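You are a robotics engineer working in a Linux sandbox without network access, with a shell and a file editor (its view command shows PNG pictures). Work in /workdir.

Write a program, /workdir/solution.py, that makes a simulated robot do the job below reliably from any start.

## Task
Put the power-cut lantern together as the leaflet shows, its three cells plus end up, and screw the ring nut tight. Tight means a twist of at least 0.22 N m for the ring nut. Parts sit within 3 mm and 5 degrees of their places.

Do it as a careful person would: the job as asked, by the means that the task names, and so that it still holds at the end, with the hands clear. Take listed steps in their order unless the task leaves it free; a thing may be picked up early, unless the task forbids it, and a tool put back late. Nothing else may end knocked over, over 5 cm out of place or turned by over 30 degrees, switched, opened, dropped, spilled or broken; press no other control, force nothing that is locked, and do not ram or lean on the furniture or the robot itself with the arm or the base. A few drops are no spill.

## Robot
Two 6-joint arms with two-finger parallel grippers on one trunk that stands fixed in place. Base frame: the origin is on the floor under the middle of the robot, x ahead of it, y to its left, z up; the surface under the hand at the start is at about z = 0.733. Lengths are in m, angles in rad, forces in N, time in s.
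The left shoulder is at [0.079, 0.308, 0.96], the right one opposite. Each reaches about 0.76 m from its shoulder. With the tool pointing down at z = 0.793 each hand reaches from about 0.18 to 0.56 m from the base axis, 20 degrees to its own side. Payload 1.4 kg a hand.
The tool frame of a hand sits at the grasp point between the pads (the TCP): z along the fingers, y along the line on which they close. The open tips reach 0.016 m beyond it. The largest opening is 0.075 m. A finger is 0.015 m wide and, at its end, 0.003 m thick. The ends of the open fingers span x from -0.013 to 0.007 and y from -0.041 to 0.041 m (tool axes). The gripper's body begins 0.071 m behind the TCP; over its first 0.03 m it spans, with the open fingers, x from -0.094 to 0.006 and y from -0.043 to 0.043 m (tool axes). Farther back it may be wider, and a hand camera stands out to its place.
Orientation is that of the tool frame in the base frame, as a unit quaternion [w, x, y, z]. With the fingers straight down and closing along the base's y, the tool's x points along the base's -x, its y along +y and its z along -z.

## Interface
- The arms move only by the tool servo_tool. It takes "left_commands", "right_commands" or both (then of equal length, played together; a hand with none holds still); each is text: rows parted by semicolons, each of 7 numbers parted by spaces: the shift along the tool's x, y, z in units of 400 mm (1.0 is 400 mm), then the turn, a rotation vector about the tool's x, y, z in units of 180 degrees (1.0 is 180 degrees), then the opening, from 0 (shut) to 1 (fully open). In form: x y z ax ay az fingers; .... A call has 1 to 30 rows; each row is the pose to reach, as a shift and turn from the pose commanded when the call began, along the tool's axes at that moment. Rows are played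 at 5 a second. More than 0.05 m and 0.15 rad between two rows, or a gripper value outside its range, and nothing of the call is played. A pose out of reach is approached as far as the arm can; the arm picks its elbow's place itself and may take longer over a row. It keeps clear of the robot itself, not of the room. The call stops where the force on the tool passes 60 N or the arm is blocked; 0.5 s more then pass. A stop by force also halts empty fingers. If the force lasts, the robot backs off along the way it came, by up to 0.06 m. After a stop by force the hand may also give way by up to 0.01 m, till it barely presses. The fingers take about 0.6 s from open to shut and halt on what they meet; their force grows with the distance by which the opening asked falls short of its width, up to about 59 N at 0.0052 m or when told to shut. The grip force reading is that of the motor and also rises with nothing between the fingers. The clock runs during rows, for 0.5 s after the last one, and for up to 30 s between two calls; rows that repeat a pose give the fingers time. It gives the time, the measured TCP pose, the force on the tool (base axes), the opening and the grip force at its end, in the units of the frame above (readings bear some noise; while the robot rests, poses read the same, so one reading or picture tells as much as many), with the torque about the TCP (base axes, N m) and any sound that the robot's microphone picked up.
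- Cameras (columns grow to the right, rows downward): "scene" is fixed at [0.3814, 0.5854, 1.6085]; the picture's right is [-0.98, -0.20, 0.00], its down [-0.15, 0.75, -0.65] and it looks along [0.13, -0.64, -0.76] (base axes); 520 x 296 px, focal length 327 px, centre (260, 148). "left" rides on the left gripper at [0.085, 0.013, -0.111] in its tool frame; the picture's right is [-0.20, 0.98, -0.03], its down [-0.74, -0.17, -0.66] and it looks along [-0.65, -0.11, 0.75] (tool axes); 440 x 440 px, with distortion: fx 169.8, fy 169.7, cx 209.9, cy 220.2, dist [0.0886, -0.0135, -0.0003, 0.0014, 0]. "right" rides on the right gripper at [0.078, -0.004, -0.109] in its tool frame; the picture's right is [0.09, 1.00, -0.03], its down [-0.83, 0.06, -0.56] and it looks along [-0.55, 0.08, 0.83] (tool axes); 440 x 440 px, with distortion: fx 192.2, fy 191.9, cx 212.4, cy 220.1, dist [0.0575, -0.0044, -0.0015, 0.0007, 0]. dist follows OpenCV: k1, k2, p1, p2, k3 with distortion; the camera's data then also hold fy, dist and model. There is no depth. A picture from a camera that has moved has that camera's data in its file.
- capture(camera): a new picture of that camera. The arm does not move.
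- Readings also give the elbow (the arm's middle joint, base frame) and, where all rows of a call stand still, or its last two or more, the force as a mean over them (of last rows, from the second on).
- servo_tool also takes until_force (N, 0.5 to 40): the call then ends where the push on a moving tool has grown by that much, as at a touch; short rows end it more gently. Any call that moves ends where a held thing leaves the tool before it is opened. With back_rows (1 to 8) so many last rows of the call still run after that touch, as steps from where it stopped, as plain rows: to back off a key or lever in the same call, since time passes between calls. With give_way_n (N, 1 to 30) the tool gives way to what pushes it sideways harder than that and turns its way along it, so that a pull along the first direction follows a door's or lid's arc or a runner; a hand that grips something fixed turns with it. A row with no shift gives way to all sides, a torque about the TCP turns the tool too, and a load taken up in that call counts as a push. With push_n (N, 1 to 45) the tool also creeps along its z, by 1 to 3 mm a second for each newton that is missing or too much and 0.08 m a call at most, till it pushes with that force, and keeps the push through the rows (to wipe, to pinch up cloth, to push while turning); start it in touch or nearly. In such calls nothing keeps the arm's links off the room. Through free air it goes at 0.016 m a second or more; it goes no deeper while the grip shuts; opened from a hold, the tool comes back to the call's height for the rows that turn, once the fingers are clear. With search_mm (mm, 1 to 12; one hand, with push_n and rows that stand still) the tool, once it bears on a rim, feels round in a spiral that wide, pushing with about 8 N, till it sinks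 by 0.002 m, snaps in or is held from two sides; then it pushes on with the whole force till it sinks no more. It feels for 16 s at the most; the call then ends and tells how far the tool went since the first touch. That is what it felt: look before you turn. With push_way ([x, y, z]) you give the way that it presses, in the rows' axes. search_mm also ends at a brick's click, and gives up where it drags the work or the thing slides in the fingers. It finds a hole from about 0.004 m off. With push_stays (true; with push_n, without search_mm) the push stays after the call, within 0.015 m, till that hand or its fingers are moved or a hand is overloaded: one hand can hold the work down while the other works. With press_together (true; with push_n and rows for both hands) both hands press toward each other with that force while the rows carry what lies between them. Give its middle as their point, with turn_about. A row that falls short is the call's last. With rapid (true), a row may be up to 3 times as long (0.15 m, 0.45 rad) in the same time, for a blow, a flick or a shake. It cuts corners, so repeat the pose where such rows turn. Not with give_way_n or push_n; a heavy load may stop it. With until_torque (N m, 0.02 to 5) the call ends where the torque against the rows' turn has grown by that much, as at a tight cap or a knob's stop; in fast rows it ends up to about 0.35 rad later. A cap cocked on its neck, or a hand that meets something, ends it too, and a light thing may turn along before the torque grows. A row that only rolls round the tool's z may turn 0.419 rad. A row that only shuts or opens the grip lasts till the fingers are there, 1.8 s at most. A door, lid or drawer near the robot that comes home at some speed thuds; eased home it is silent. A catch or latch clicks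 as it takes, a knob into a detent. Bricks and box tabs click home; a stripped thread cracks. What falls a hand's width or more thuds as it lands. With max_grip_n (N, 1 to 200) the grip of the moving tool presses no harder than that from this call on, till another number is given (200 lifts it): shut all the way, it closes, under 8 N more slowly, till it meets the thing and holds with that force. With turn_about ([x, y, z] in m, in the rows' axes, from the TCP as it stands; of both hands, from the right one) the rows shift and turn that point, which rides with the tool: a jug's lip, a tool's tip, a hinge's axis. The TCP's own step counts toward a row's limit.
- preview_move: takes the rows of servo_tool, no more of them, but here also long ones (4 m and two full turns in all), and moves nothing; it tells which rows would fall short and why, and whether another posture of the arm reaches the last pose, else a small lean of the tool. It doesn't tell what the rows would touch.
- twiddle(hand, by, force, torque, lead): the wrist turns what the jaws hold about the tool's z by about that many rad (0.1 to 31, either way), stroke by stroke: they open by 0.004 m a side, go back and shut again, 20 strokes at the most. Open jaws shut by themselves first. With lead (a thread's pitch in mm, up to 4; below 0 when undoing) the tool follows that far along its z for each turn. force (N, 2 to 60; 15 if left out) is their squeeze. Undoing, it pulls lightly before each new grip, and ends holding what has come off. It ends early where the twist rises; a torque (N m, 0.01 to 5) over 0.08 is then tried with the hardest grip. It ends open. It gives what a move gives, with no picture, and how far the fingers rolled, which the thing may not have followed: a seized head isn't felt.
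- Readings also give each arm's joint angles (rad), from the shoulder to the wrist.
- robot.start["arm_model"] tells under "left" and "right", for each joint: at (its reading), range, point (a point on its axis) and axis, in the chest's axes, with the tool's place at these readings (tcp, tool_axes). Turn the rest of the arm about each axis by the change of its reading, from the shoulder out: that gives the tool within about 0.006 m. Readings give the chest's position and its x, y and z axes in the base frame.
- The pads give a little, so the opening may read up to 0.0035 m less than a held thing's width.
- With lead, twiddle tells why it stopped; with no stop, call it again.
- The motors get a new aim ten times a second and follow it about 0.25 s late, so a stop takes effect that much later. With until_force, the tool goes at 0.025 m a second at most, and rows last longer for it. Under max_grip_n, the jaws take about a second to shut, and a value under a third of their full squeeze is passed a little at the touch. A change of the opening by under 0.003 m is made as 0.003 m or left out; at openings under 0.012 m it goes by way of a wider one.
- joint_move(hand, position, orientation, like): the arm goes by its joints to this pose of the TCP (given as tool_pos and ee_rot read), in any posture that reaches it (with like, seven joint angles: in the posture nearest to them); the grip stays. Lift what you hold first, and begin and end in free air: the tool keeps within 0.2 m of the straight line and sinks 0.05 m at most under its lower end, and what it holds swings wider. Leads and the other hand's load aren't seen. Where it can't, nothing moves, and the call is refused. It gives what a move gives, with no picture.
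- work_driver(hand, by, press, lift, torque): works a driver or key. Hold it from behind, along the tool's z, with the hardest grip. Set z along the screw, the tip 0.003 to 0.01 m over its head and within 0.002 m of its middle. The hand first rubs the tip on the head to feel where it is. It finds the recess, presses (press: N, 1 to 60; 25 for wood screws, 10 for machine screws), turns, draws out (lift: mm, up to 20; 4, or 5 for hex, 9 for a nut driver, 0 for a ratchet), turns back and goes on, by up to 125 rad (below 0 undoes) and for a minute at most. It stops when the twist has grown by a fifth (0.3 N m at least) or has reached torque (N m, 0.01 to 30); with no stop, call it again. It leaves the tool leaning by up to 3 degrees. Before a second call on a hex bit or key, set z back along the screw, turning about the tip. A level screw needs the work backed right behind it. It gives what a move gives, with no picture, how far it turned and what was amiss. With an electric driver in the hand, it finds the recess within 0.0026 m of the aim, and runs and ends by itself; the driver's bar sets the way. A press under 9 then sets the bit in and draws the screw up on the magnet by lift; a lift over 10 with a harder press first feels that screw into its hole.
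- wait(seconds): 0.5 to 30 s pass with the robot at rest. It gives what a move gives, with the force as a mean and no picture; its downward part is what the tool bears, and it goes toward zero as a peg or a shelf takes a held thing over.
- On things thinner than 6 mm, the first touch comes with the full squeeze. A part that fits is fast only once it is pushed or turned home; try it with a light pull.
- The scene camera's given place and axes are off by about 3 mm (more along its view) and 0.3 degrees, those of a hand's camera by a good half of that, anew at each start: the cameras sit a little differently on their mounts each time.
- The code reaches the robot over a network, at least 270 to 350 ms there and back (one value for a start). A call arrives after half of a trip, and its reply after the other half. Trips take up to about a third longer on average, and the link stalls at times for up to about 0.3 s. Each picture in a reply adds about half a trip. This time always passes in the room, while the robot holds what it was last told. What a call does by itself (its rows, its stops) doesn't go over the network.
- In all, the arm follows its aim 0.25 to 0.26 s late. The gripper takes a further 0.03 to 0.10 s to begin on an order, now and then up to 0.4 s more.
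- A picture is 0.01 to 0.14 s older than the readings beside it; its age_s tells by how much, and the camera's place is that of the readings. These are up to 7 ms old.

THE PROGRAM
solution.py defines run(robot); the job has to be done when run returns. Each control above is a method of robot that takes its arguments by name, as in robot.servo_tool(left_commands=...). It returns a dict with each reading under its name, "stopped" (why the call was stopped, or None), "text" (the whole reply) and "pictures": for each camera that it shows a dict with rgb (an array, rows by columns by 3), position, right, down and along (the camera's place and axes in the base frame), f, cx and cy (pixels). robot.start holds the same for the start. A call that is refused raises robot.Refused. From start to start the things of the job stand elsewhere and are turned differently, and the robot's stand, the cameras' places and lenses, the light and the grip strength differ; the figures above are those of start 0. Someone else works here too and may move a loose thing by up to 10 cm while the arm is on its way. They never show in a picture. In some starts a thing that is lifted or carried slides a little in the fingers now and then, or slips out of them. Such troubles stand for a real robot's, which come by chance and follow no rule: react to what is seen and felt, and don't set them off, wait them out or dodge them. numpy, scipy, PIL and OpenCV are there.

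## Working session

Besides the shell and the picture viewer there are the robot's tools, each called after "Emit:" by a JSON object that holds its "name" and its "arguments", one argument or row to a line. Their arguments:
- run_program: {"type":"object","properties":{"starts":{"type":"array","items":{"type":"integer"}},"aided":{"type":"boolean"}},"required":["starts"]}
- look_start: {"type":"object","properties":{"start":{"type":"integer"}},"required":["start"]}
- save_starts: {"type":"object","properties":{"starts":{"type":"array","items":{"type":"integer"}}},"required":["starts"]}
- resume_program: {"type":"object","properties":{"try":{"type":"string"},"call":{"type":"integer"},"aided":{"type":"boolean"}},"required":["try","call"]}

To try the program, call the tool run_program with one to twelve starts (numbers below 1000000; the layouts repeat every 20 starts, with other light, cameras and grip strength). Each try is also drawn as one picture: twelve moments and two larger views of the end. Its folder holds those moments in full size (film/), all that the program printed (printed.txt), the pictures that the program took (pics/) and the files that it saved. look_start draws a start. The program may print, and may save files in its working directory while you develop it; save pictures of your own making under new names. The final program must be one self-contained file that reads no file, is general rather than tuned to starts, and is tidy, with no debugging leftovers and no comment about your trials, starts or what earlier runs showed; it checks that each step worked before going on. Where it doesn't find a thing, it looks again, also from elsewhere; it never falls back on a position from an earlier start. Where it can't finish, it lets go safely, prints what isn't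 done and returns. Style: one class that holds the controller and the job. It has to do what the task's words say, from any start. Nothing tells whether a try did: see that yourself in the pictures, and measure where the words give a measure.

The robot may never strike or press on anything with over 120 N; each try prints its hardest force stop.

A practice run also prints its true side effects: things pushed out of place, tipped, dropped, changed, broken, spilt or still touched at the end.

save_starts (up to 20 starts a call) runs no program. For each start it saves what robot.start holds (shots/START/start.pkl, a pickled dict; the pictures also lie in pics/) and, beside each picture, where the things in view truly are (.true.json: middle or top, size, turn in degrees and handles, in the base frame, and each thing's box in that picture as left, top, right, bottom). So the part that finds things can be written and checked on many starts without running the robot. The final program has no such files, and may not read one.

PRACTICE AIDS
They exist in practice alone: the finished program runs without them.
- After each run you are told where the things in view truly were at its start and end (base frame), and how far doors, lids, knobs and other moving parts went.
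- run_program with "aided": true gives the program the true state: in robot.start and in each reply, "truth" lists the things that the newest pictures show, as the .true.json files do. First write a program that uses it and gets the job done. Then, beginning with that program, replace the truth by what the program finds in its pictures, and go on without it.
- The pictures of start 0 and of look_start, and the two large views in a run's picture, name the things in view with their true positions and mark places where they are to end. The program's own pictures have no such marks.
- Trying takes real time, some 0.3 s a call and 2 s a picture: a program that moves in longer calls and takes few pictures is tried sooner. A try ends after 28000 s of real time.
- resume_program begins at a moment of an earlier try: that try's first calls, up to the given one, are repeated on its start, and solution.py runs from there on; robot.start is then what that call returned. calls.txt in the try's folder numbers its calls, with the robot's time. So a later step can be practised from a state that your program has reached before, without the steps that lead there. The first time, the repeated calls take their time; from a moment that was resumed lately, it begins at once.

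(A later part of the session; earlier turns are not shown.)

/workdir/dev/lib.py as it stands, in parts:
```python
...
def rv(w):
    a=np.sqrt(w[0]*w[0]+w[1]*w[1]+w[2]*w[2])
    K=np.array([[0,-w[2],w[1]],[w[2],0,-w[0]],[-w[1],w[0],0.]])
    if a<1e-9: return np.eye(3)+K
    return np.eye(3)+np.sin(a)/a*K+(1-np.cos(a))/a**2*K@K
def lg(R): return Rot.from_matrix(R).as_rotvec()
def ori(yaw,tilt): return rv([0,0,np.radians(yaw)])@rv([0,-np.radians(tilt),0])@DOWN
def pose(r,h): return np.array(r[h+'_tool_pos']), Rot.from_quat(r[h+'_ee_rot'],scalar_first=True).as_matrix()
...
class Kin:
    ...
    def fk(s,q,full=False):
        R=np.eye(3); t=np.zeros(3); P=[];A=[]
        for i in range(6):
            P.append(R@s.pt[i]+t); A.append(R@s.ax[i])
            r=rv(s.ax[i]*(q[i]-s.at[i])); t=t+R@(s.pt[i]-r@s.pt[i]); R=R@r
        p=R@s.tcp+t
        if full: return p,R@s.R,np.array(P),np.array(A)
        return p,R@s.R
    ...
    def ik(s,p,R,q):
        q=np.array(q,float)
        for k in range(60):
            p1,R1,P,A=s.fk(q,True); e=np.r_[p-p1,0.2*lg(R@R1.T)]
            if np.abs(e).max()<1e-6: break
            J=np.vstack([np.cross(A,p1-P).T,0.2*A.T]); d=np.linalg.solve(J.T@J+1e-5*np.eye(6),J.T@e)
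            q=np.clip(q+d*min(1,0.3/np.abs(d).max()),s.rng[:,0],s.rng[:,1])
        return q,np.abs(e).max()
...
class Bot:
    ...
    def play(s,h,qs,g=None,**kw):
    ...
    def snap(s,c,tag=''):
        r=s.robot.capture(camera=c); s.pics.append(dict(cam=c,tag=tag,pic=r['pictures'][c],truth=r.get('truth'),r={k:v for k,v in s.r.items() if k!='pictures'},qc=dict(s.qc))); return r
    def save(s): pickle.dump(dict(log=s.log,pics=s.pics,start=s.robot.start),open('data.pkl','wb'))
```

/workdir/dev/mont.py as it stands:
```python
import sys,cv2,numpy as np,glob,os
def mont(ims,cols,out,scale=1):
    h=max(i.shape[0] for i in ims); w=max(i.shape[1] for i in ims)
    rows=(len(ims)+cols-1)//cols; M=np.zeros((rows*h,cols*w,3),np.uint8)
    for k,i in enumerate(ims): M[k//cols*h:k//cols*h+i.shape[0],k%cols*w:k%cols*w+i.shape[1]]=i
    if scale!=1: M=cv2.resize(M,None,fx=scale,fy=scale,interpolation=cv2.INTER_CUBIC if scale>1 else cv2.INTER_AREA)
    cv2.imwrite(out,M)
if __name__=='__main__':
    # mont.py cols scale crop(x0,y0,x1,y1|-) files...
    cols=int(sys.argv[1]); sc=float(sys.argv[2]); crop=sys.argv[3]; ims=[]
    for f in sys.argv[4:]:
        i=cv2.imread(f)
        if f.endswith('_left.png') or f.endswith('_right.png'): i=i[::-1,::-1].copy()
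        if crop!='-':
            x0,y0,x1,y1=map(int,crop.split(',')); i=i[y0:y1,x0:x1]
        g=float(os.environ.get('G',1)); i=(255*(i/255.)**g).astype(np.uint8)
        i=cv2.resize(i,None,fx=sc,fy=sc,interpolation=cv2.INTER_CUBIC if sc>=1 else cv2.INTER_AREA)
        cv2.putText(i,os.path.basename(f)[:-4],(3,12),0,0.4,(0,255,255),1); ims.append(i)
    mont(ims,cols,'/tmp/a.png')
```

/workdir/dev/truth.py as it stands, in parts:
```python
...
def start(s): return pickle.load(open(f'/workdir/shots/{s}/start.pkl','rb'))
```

View /tmp/a.png

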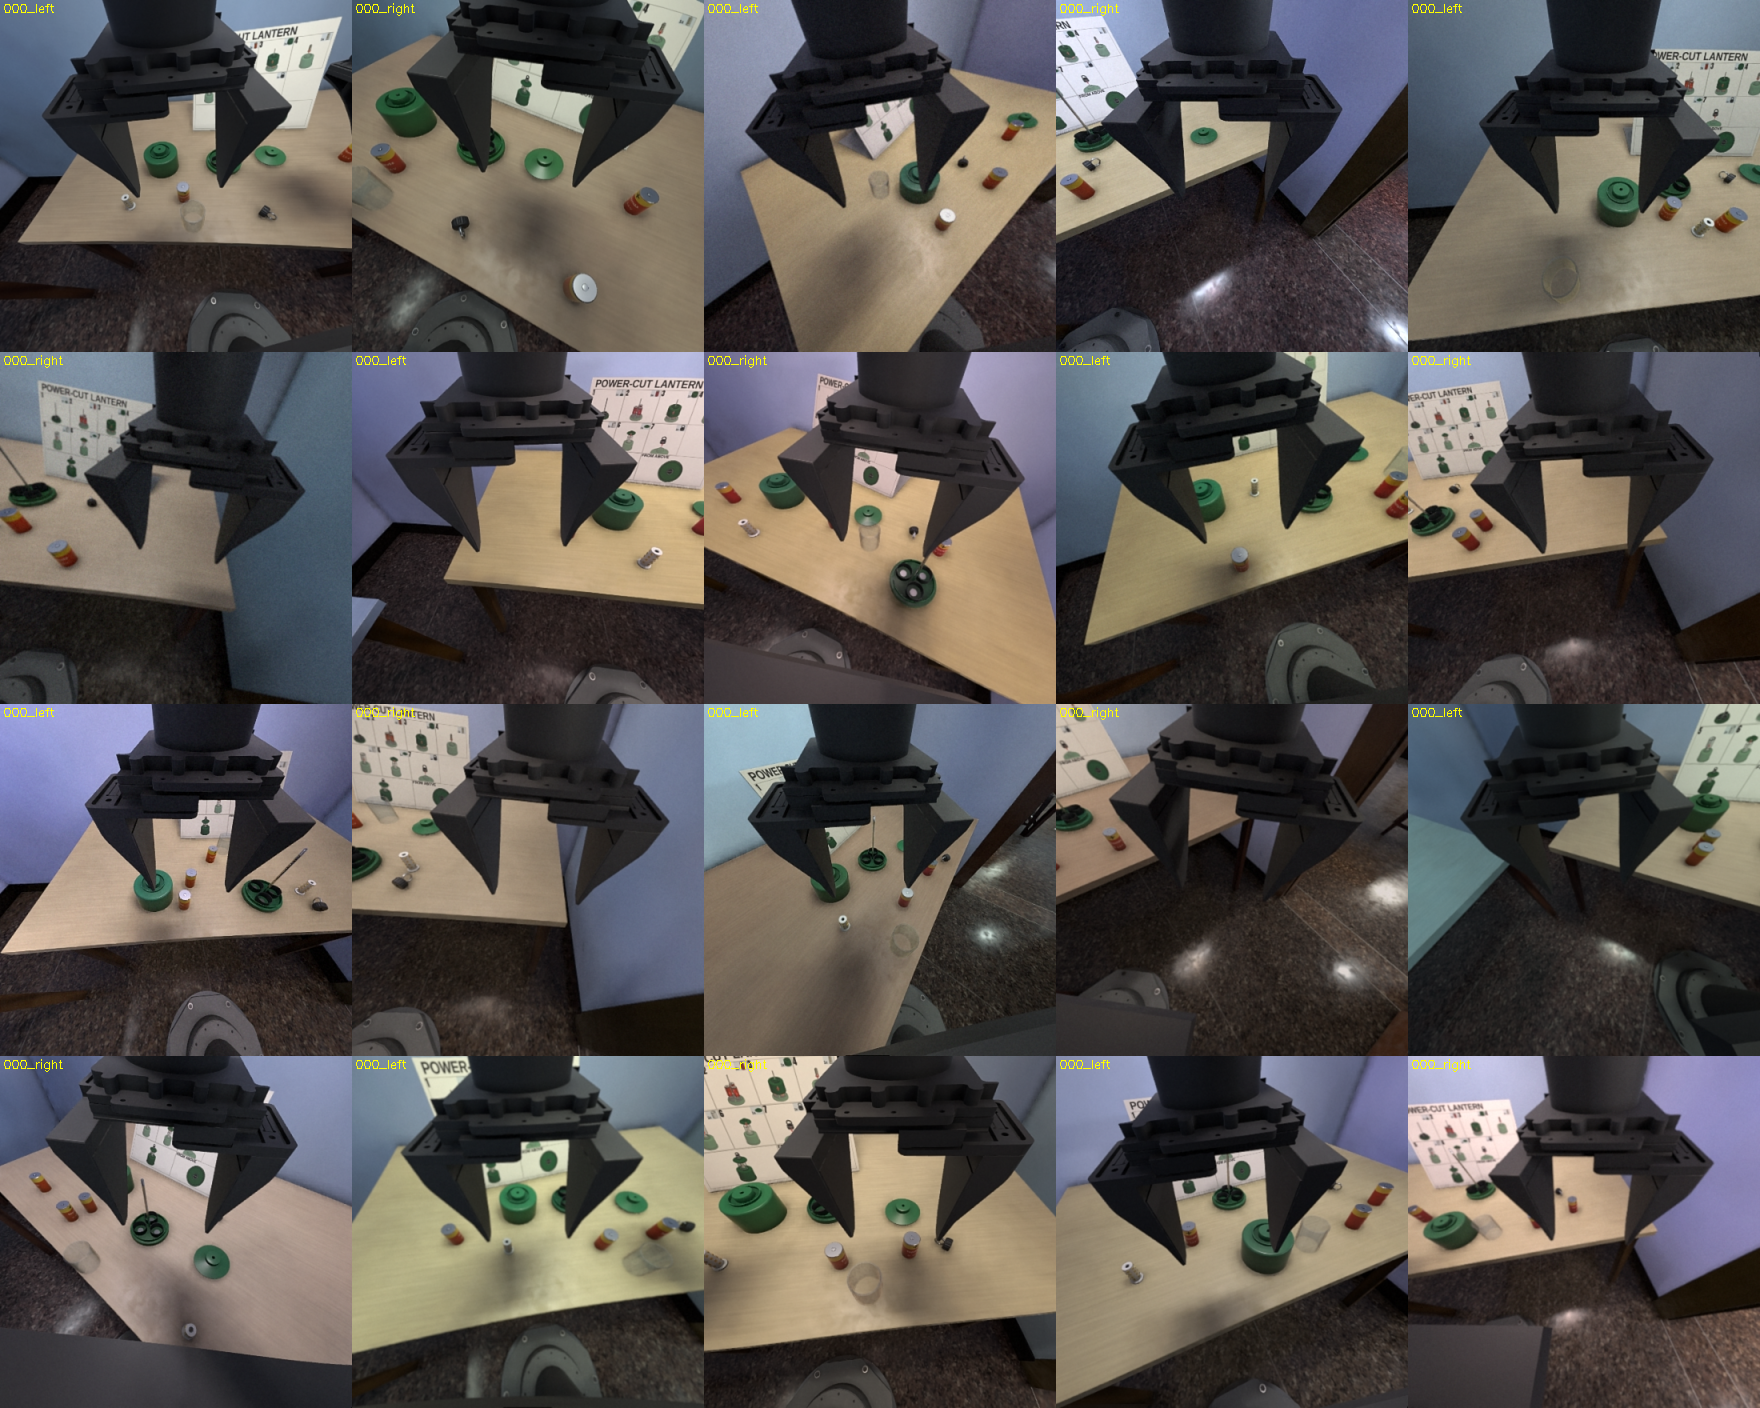

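```bash
cd /workdir; cat >> dev/lib.py <<'E'
DB=np.array([6.7,26,17.5,25.5,19,14.5])*1e-3; BIAS=np.array([0,-3.5,-4,-0.5,0,0])*1e-3
class Bot2(Bot):
    def path(s,h,qs,g=None,**kw):
        q=s.q(h); off=s.qc[h]-q; out=[]
        for i,t in enumerate(qs):
            d=t-q; mv=np.abs(d)>3e-4; off=np.where(mv,BIAS+DB*np.sign(d),off)
            if i==0: out+= [(s.qc[h]+q+0.9*off)/2,q+0.9*off]
            out.append(t+off); q=np.where(mv,t,q)
        rows=[];prev=s.qc[h]
        for c in out:
            (p0,R0),(p1,R1)=s.kin[h].fk(prev),s.kin[h].fk(c)
            n=int(max(np.linalg.norm(p1-p0)/0.04,np.linalg.norm(lg(R0.T@R1))/0.12))+1
            rows+=[prev+(c-prev)*k/n for k in range(1,n+1)]; prev=c
        rows.append(rows[-1])
        for i in range(0,len(rows),30): s.play(h,rows[i:i+30],g,**kw)
        return s.r
    def go(s,h,p,R,g=None,step=0.025,fine=0,joint=False,**kw):
        k=s.kin[h]; q=s.q(h); p0,R0=k.fk(q); d=np.array(p)-p0; w=lg(R@R0.T); n=int(max(np.linalg.norm(d)/step,np.linalg.norm(w)/0.09))+3; qs=[]
        for i in range(1,n+1):
            u=i/n; u=u-np.sin(2*np.pi*u)/2/np.pi*0.7
            q,e=k.ik(p0+d*u,rv(w*u)@R0,q); qs.append(q)
        if e>1e-3: print('unreach',h,p,e)
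        s.path(h,qs,g,**kw)
        for i in range(fine):
            if np.linalg.norm(pose(s.r,h)[0]-p)<0.0012: break
            s.go(h,p,R)
        return s.r
    def grip(s,h,g,**kw): return s.play(h,[s.qc[h]]*4,g,**kw)
def find(tr,name,i=0): return [t for t in tr if name in t['name']][i]
E
cat > solution.py <<'E'
import sys; sys.path.insert(0,'/workdir/dev')
from lib import *
def run(robot):
    b=Bot2(robot); T=robot.start['truth']; z0=T[0]['foot_top_z'][0]
    sh={'left':np.array([.06,.3]),'right':np.array([.06,-.3])}
    def yaw(h,c): d=np.array(c[:2])-sh[h]; return np.degrees(np.arctan2(d[1],d[0]))
    def home(h): b.go(h,[0.33,0.3 if h=='left' else -0.3,1.0],ori(0,20))
    for name,h,zg,tilt in (('hood','right',0.034,10),('housing','left',0.080,25),('tower','left',0.048,0),('globe','left',0.066,0),('nut','right',0.020,0)):
        o='left' if h=='right' else 'right'; sg=1 if h=='left' else -1
        t=find(T,name); c=np.array(t['centre']); R=ori(yaw(h,c),tilt)
        if name=='nut': R=ori((t['yaw']+90)%180-90,0)
        home(o)
        b.go(h,[c[0],c[1],z0+zg+0.06],R,1); b.snap(h,name+' above')
        b.go(h,[c[0],c[1],z0+zg],R,step=0.01,fine=2); b.snap(h,name+' at')
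        r=b.grip(h,0,max_grip_n=25); print(name,'width',r[h+'_width'],r[h+'_gripper_force'],r[h+'_tool_pos'],c); b.snap(h,name+' gripped')
        b.go(h,[c[0],c[1],z0+0.27],R); b.snap(h,name+' lifted')
        Rv=ori(sg*55,90); pv=np.array([0.45,-sg*0.02,1.16])
        Rh=ori(-sg*75,90); pb=pv+Rv@np.array([0.085,0,-0.025 if name!='nut' else -0.045]); ph=pb-Rh[:,2]*zg
        b.go(h,ph,Rh); b.go(o,pv-0.07*Rv[:,2]+[0,0,0.02],Rv); b.snap(o,name+' under far'); b.go(o,pv,Rv); b.snap(o,name+' under')
        Rh2=ori(-sg*30,90); b.go(h,pb-Rh2[:,2]*zg*0.6+Rv[:,2]*0.02,Rh2); b.snap(o,name+' side')
        b.go(o,pv-0.08*Rv[:,2]+[0,0,0.02],Rv); home(o)
        b.go(h,[c[0],c[1],z0+0.27],R); b.go(h,[c[0],c[1],z0+zg+0.02],R); b.go(h,[c[0],c[1],z0+zg],R); b.grip(h,1); b.go(h,[c[0],c[1],z0+0.25],R)
        b.save()
E
```

```text
(no output)
```

Emit:
{"name": "run_program", "arguments": {
  "starts": [2],
  "aided": true
}}

```text
start 2: the program ran to its end; ended at 360 s after 124 calls; force stops 0; side effects: none; picture: runs/007_start2/film.png
truly, at the start (base frame, m): lantern base middle [0.543, -0.037, 0.822], turned 20.0 degrees; dry cell middle [0.447, 0.119, 0.76], turned -84.0 degrees; dry cell middle [0.292, -0.274, 0.76], turned -2.0 degrees; dry cell middle [0.459, -0.387, 0.76], turned -174.0 degrees; battery housing middle [0.587, 0.159, 0.769], turned 169.0 degrees; light tower middle [0.46, 0.271, 0.755], turned 115.0 degrees; lantern globe middle [0.372, 0.113, 0.764], turned 37.0 degrees; lantern hood middle [0.529, -0.192, 0.744], turned -55.0 degrees; ring nut middle [0.343, -0.07, 0.744], turned -148.0 degrees; leaflet middle [0.774, -0.219, 0.863], turned -107.0 degrees
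truly, at the end (base frame, m): lantern base middle [0.543, -0.037, 0.822], turned 20.0 degrees; dry cell middle [0.447, 0.119, 0.76], turned -84.0 degrees; dry cell middle [0.292, -0.274, 0.76], turned -2.0 degrees; dry cell middle [0.459, -0.387, 0.76], turned -174.0 degrees; battery housing middle [0.586, 0.155, 0.769], turned 171.0 degrees; light tower middle [0.46, 0.271, 0.755], turned 114.0 degrees; lantern globe middle [0.348, 0.118, 0.764], turned 39.0 degrees; lantern hood middle [0.523, -0.193, 0.744], turned -56.0 degrees; ring nut middle [0.334, -0.082, 0.744], turned -57.0 degrees
hood width 0.0344 22.2 [0.5358, -0.192, 0.7684] [ 0.529 -0.192  0.744]
unreach right [np.float64(0.529), np.float64(-0.192), 1.0] 0.04113338303817914
unreach right [np.float64(0.529), np.float64(-0.192), 1.0] 0.042802966238996605
unreach right [np.float64(0.529), np.float64(-0.192), 0.98] 0.03124092564171016
housing width 0.0615 23.5 [0.5891, 0.1606, 0.814] [0.587 0.159 0.769]
unreach left [np.float64(0.587), np.float64(0.159), 1.0] 0.01898806757037752
unreach left [np.float64(0.587), np.float64(0.159), 1.0] 0.018988067494652316
unreach left [np.float64(0.587), np.float64(0.159), 0.98] 0.011421049553912987
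tower width 0.0178 24.4 [0.4596, 0.2712, 0.7799] [0.46  0.271 0.755]
unreach left [np.float64(0.46), np.float64(0.271), 1.0] 0.09277663231241046
unreach left [np.float64(0.46), np.float64(0.271), 1.0] 0.07354194683240095
unreach left [np.float64(0.46), np.float64(0.271), 0.98] 0.01897203020737742
globe width 0.0538 24.1 [0.3494, 0.1197, 0.7912] [0.372 0.113 0.764]
unreach left [np.float64(0.372), np.float64(0.113), 1.0] 0.00538583919001645
unreach left [np.float64(0.372), np.float64(0.113), 1.0] 0.005385839190016839
nut width 0.0267 23.6 [0.3493, -0.0676, 0.7514] [ 0.343 -0.07   0.744]
unreach right [np.float64(0.343), np.float64(-0.07), 1.0] 0.005274244443277898
unreach right [np.float64(0.343), np.float64(-0.07), 1.0] 0.005274244443277953
```

```bash
cd /workdir; R=$(ls -d runs/* | tail -1); cat $R/printed.txt; G=0.8 python3 dev/mont.py 7 0.6 - $(ls $R/pics/*t.png | tail -n +3)
```

```text
hood width 0.0344 22.2 [0.5358, -0.192, 0.7684] [ 0.529 -0.192  0.744]
unreach right [np.float64(0.529), np.float64(-0.192), 1.0] 0.04113338303817914
unreach right [np.float64(0.529), np.float64(-0.192), 1.0] 0.042802966238996605
unreach right [np.float64(0.529), np.float64(-0.192), 0.98] 0.03124092564171016
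housing width 0.0615 23.5 [0.5891, 0.1606, 0.814] [0.587 0.159 0.769]
unreach left [np.float64(0.587), np.float64(0.159), 1.0] 0.01898806757037752
unreach left [np.float64(0.587), np.float64(0.159), 1.0] 0.018988067494652316
unreach left [np.float64(0.587), np.float64(0.159), 0.98] 0.011421049553912987
tower width 0.0178 24.4 [0.4596, 0.2712, 0.7799] [0.46  0.271 0.755]
unreach left [np.float64(0.46), np.float64(0.271), 1.0] 0.09277663231241046
unreach left [np.float64(0.46), np.float64(0.271), 1.0] 0.07354194683240095
unreach left [np.float64(0.46), np.float64(0.271), 0.98] 0.01897203020737742
globe width 0.0538 24.1 [0.3494, 0.1197, 0.7912] [0.372 0.113 0.764]
unreach left [np.float64(0.372), np.float64(0.113), 1.0] 0.00538583919001645
unreach left [np.float64(0.372), np.float64(0.113), 1.0] 0.005385839190016839
nut width 0.0267 23.6 [0.3493, -0.0676, 0.7514] [ 0.343 -0.07   0.744]
unreach right [np.float64(0.343), np.float64(-0.07), 1.0] 0.005274244443277898
unreach right [np.float64(0.343), np.float64(-0.07), 1.0] 0.005274244443277953
```

View /tmp/a.png

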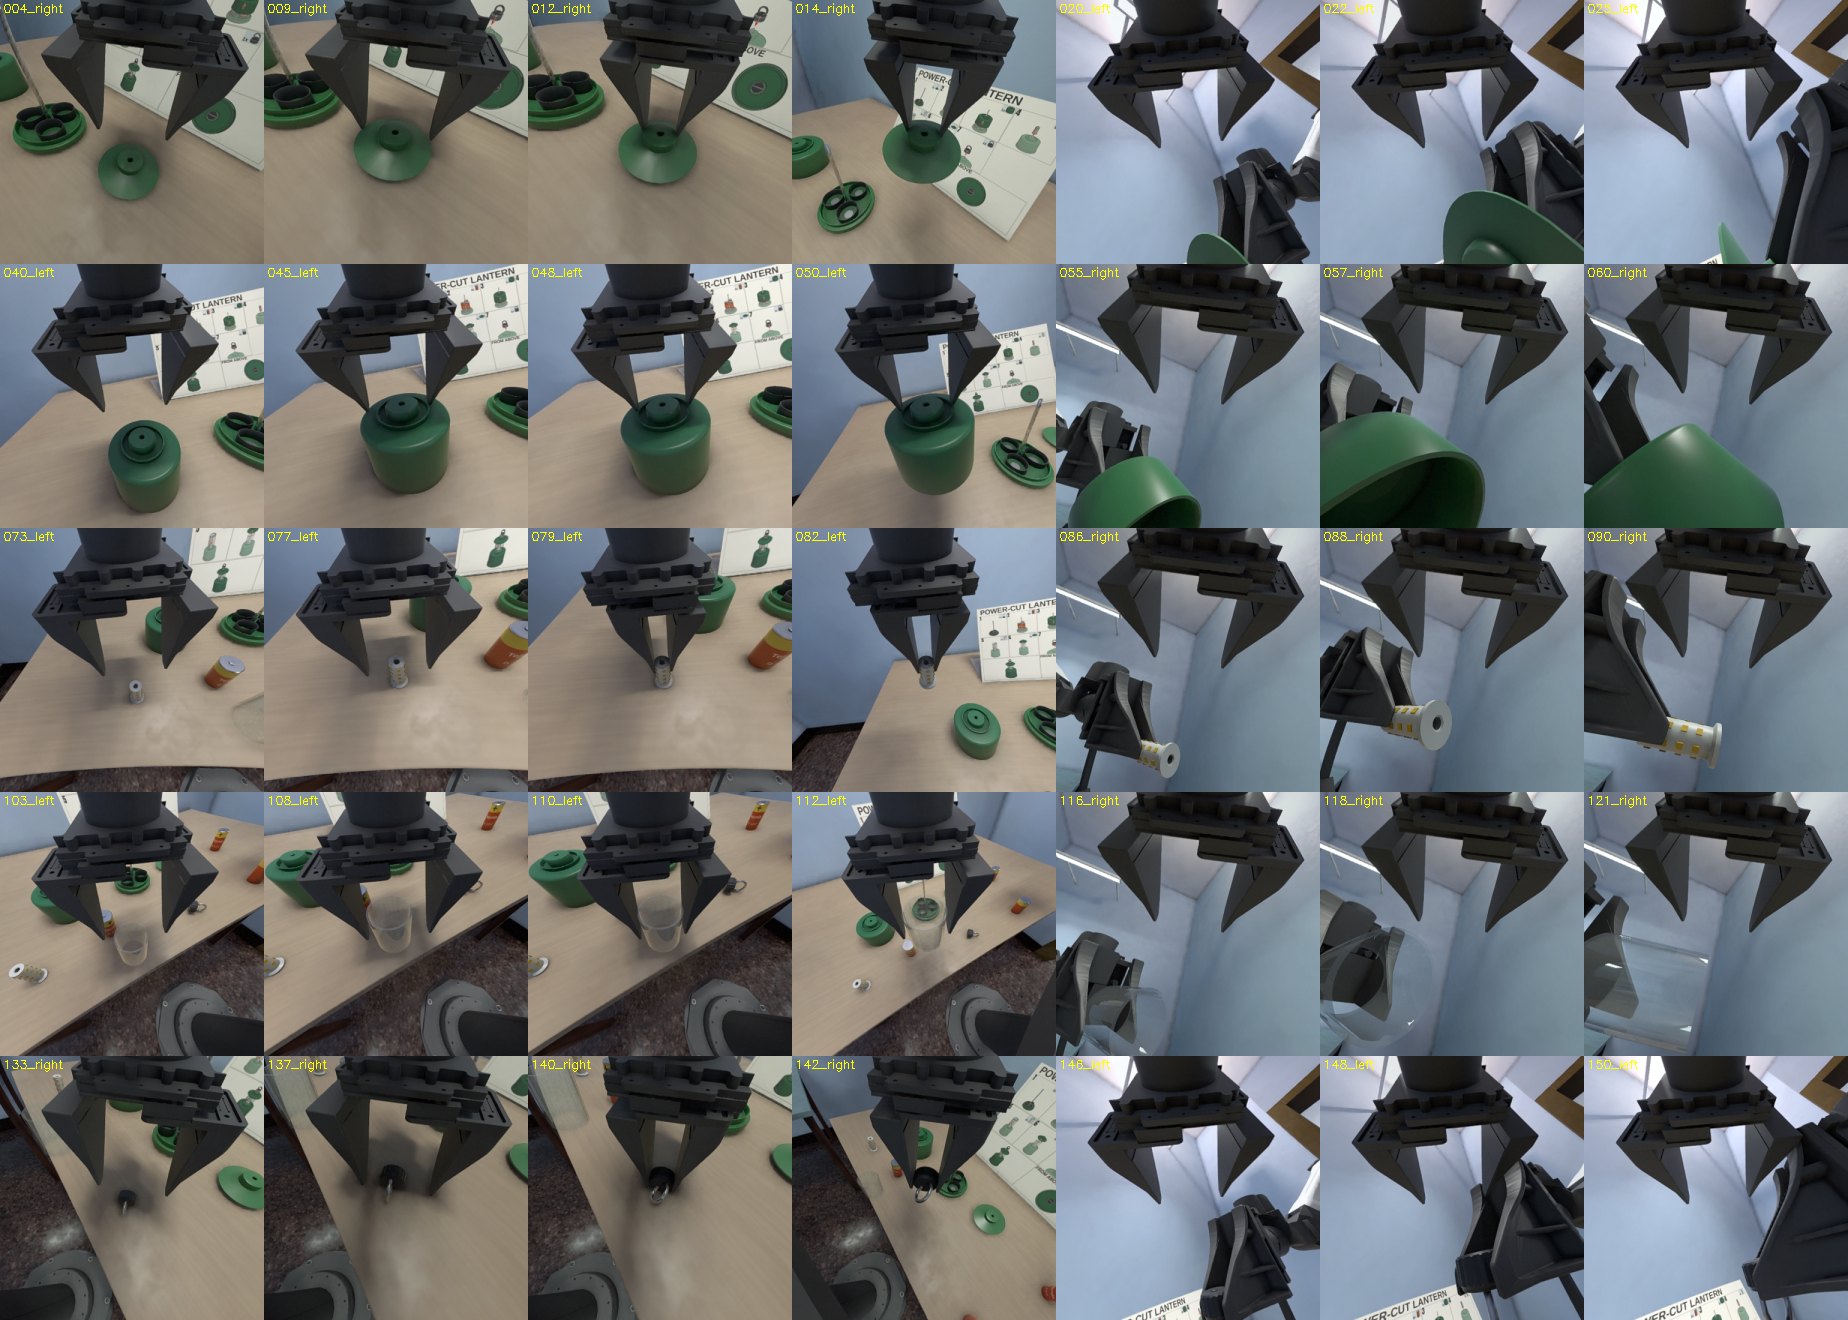

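```bash
cd /workdir; cat > solution.py <<'E'
import sys; sys.path.insert(0,'/workdir/dev')
from lib import *
def run(robot):
    b=Bot2(robot); T=robot.start['truth']; z0=T[0]['foot_top_z'][0]
    sh={'left':np.array([.06,.3]),'right':np.array([.06,-.3])}
    def yaw(h,c): d=np.array(c[:2])-sh[h]; return np.degrees(np.arctan2(d[1],d[0]))
    def home(h): b.go(h,[0.33,0.3 if h=='left' else -0.3,1.0],ori(0,20))
    home('left')
    for c in ('0 0 0 0 0 0 1','-1 0 0 0 0 0 1','0 0 0 0 0 0.9 1'):
        r=robot.preview_move(left_commands=c); print({k:v for k,v in r.items() if k not in('truth',)})
    for name,h,zg,tilt in (('hood','right',0.034,20),('housing','left',0.080,30),('nut','right',0.020,0)):
        o='left' if h=='right' else 'right'; sg=1 if h=='left' else -1
        t=find(T,name); c=np.array(t['centre']); R=ori(yaw(h,c),tilt)
        if name=='nut': R=ori((t['yaw']+90)%180-90,0)
        home(o)
        b.go(h,[c[0],c[1],z0+zg+0.06],R,1)
        if name=='nut':
            for y,tl in ((-20,25),(30,30),(80,25),(120,10)):
                R2=ori(y,tl); u=R2[:,1]; u=np.array([u[1],-u[0],0])
                b.go(h,[c[0],c[1],z0+0.09],R2); b.go(h,np.r_[c[:2],z0+0.035]+u*0.07,R2); b.snap(h,'nut close'); b.go(h,np.r_[c[:2],z0+0.09]+u*0.07,R2)
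            b.go(h,[c[0],c[1],z0+zg+0.06],R,1)
        b.go(h,[c[0],c[1],z0+zg],R,step=0.01,fine=1)
        r=b.grip(h,0,max_grip_n=25)
        b.go(h,[c[0],c[1],z0+0.2],R)
        Rv=ori(sg*55,65); pv=np.array([0.45,-sg*0.05,1.12])
        Rh=ori(-sg*105,100); pb=pv+Rv@np.array([0.03,0,0.05 if name!='nut' else 0.02]); ph=pb-Rh[:,2]*zg
        b.go(h,ph,Rh); b.go(o,pv-0.07*Rv[:,2]+[0,0,0.02],Rv); b.go(o,pv,Rv); b.snap(o,name+' under')
        Rh2=ori(-sg*105,130); b.go(h,pb-Rh2[:,2]*zg,Rh2); b.snap(o,name+' under2')
        Rh2=ori(-sg*40,90+tilt); b.go(h,pb-Rh2[:,2]*zg*0.6+Rv[:,2]*0.02,Rh2); b.snap(o,name+' side')
        b.go(o,pv-0.08*Rv[:,2]+[0,0,0.02],Rv); home(o)
        b.go(h,[c[0],c[1],z0+0.2],R); b.go(h,[c[0],c[1],z0+zg+0.02],R); b.go(h,[c[0],c[1],z0+zg],R); b.grip(h,1); b.go(h,[c[0],c[1],z0+0.2],R)
        b.save()
E
```

```text
(no output)
```

Emit:
{"name": "run_program", "arguments": {
  "starts": [2],
  "aided": true
}}

```text
start 2: the program ran to its end; ended at 252 s after 97 calls; force stops 0; side effects: none; picture: runs/008_start2/film.png
truly, at the start (base frame, m): lantern base middle [0.543, -0.037, 0.822], turned 20.0 degrees; dry cell middle [0.447, 0.119, 0.76], turned -84.0 degrees; dry cell middle [0.292, -0.274, 0.76], turned -2.0 degrees; dry cell middle [0.459, -0.387, 0.76], turned -174.0 degrees; battery housing middle [0.587, 0.159, 0.769], turned 169.0 degrees; light tower middle [0.46, 0.271, 0.755], turned 115.0 degrees; lantern globe middle [0.372, 0.113, 0.764], turned 37.0 degrees; lantern hood middle [0.529, -0.192, 0.744], turned -55.0 degrees; ring nut middle [0.343, -0.07, 0.744], turned -148.0 degrees; leaflet middle [0.774, -0.219, 0.863], turned -107.0 degrees
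truly, at the end (base frame, m): 
{'stopped': None, 'text': 'every row is in reach', 'every row is in reach': '', 'pictures': {}}
{'stopped': None, 'text': 'left hand would fall short: row 1 (row 1: joint 4 at its end (1 is at the shoulder); short by 0.218 m and 0.0 rad; no clear posture reaches the last pose from here)', 'left hand would fall short': 'row 1 (row 1: joint 4 at its end (1 is at the shoulder); short by 0.218 m and 0.0 rad; no clear posture reaches the last pose from here)', 'pictures': {}}
{'stopped': None, 'text': 'left hand would fall short: row 1 (row 1: joint 6 at its end (1 is at the shoulder); short by 0.002 m and 0.611 rad; no clear posture reaches the last pose from here)', 'left hand would fall short': 'row 1 (row 1: joint 6 at its end (1 is at the shoulder); short by 0.002 m and 0.611 rad; no clear posture reaches the last pose from here)', 'pictures': {}}
unreach right [ 0.4774 -0.0091  1.0658] 0.13487331904638453
unreach right [ 0.4755 -0.0019  1.0498] 0.2628475749318757
unreach left [0.4891 0.0528 1.0578] 0.19750238973516593
unreach left [0.4846 0.0359 1.0203] 0.4162623099485321
STOP stopped in row 15 (left hand): the held thing left the tool; the commanded pose is now the measured one
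unreach left [0.4473 0.0183 1.0392] 0.11360451313979403
unreach right [0.4582 0.0265 1.0809] 0.054311870153499225
unreach right [0.4571 0.0307 1.0715] 0.2102559476193887
```

```bash
cd /workdir; R=$(ls -d runs/* | tail -1); G=0.6 python3 dev/mont.py 4 1 0,160,440,440 $(ls $R/pics/*t.png | tail -n +3)
```

```text
(no output)
```

View /tmp/a.png

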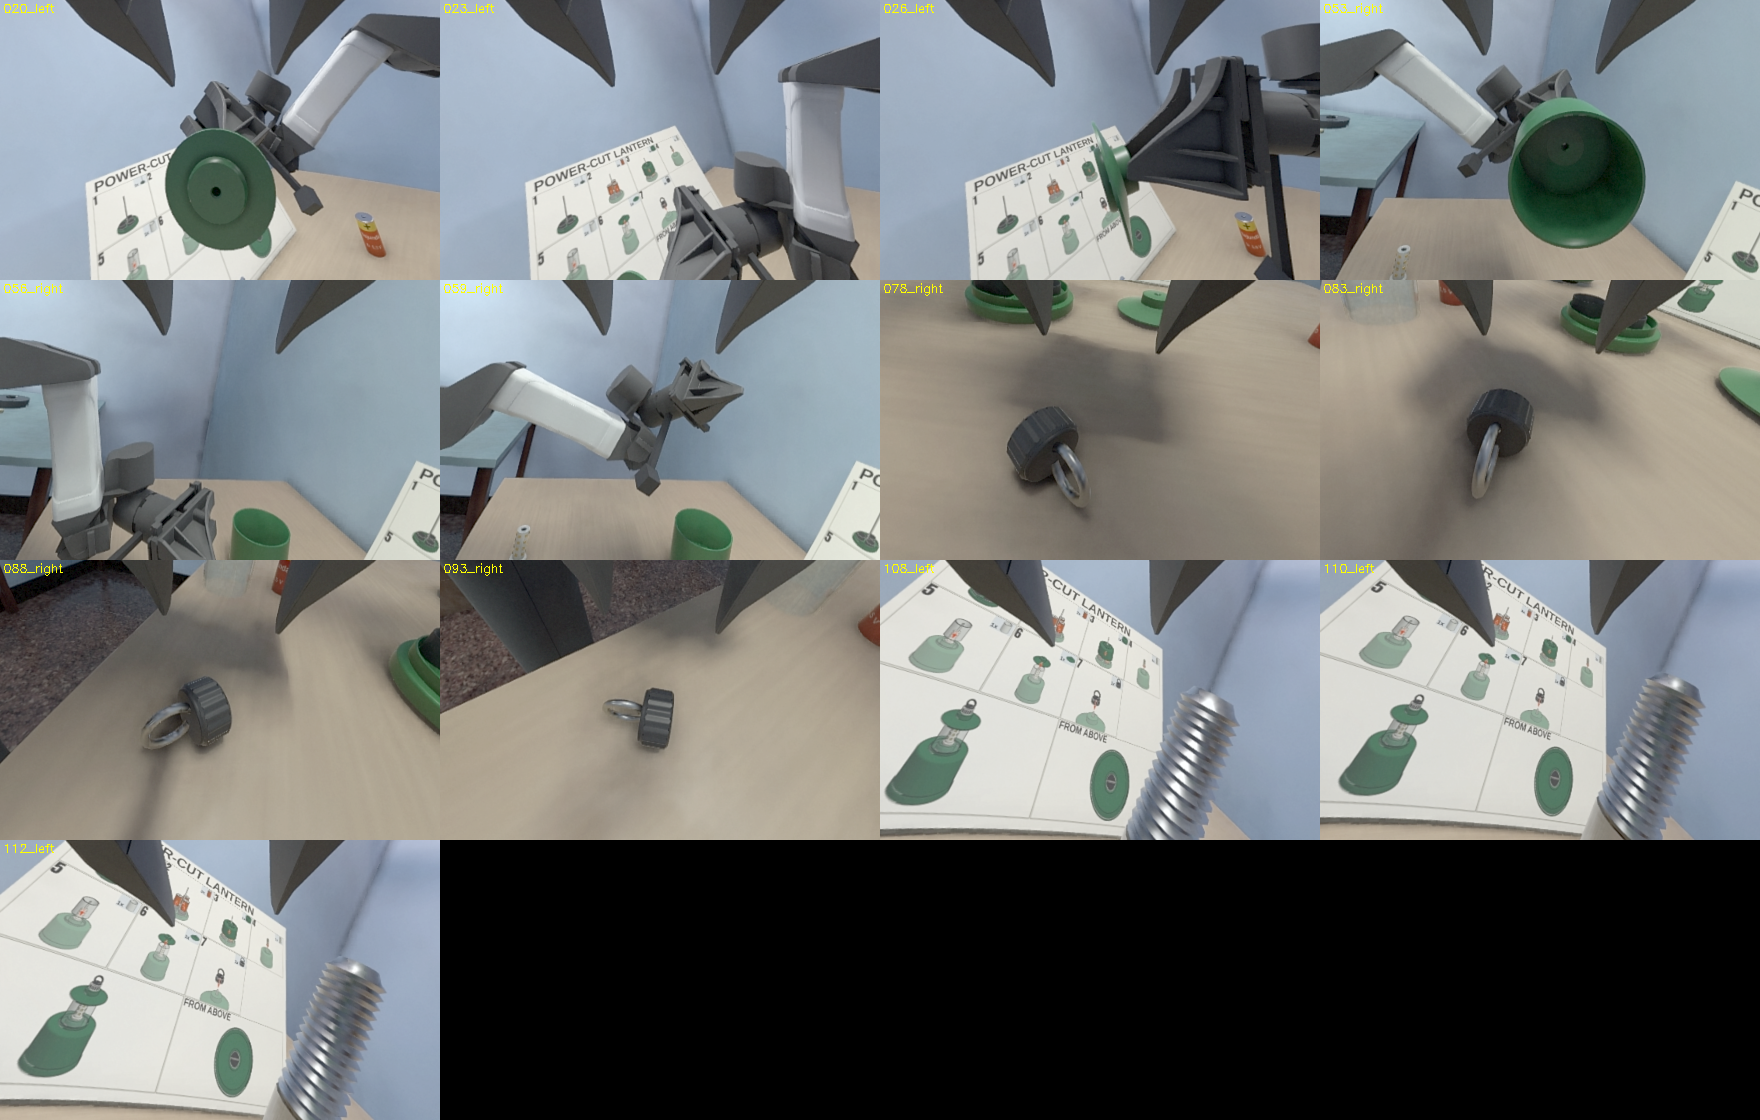

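```bash
cd /workdir/dev; cat > /tmp/g.py <<'E'
import sys; sys.path.insert(0,'/workdir/dev')
from lib import *; from truth import *; import cv2; from mont import mont
def proj(p,X):
    C=(X-p['position'])@np.array([p['right'],p['down'],p['along']]).T
    x,y=C[...,0]/C[...,2],C[...,1]/C[...,2]; r=x*x+y*y; k1,k2,p1,p2,_=p['dist']; k=1+k1*r+k2*r*r
    return np.stack([p['cx']+p['f']*(x*k+2*p1*x*y+p2*(r+2*x*x)),p['cy']+p['fy']*(y*k+p1*(r+2*y*y)+2*p2*x*y)],-1)-0.5
def ortho(p,P,R,f,us,vs):
    U,V=np.meshgrid(np.arange(us[0],us[1],1/3.),np.arange(vs[0],vs[1],1/3.))
    uv=proj(p,P+f(U,V)/1000@R.T).astype(np.float32); im=cv2.remap(p['rgb'][:,:,::-1],uv[...,0],uv[...,1],cv2.INTER_CUBIC)
    im=(255*(im/255.)**0.6).astype(np.uint8)
    for u in range(us[0],us[1],20):
        for v in range(vs[0],vs[1],20): cv2.circle(im,(3*(u-us[0]),3*(v-vs[0])),1,(0,0,255),-1)
        cv2.putText(im,str(u),(3*(u-us[0]),10),0,0.35,(0,255,255))
    for v in range(vs[0],vs[1],20): cv2.putText(im,str(v),(0,3*(v-vs[0])),0,0.35,(0,255,255))
    return im
ims=[]
for s,h in ((2,'right'),(7,'left'),(14,'right')):
    d=start(s); P,R=pose(d,h); ims.append(ortho(d['pictures'][h],P,R,lambda U,V:np.stack([0*U+5,U,V],-1),(-100,100),(-120,40)))
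D=pickle.load(open('/workdir/runs/008_start2/data.pkl','rb'))['pics']
e=D[2]; P,R=pose(e['r'],'right'); ims.append(ortho(e['pic'],P,R,lambda U,V:np.stack([V,0*U+18,U],-1),(-160,40),(-120,100)))
D=pickle.load(open('/workdir/runs/007_start2/data.pkl','rb'))['pics']
for k in (20,27):
    e=D[k]; P,R=pose(e['r'],'left'); ims.append(ortho(e['pic'],P,R,lambda U,V:np.stack([V,0*U-e['r']['left_width']*500,U],-1),(-120,80),(-100,60)))
mont(ims,3,'/tmp/a.png')
E
python3 /tmp/g.py
```

```text
(no output)
```

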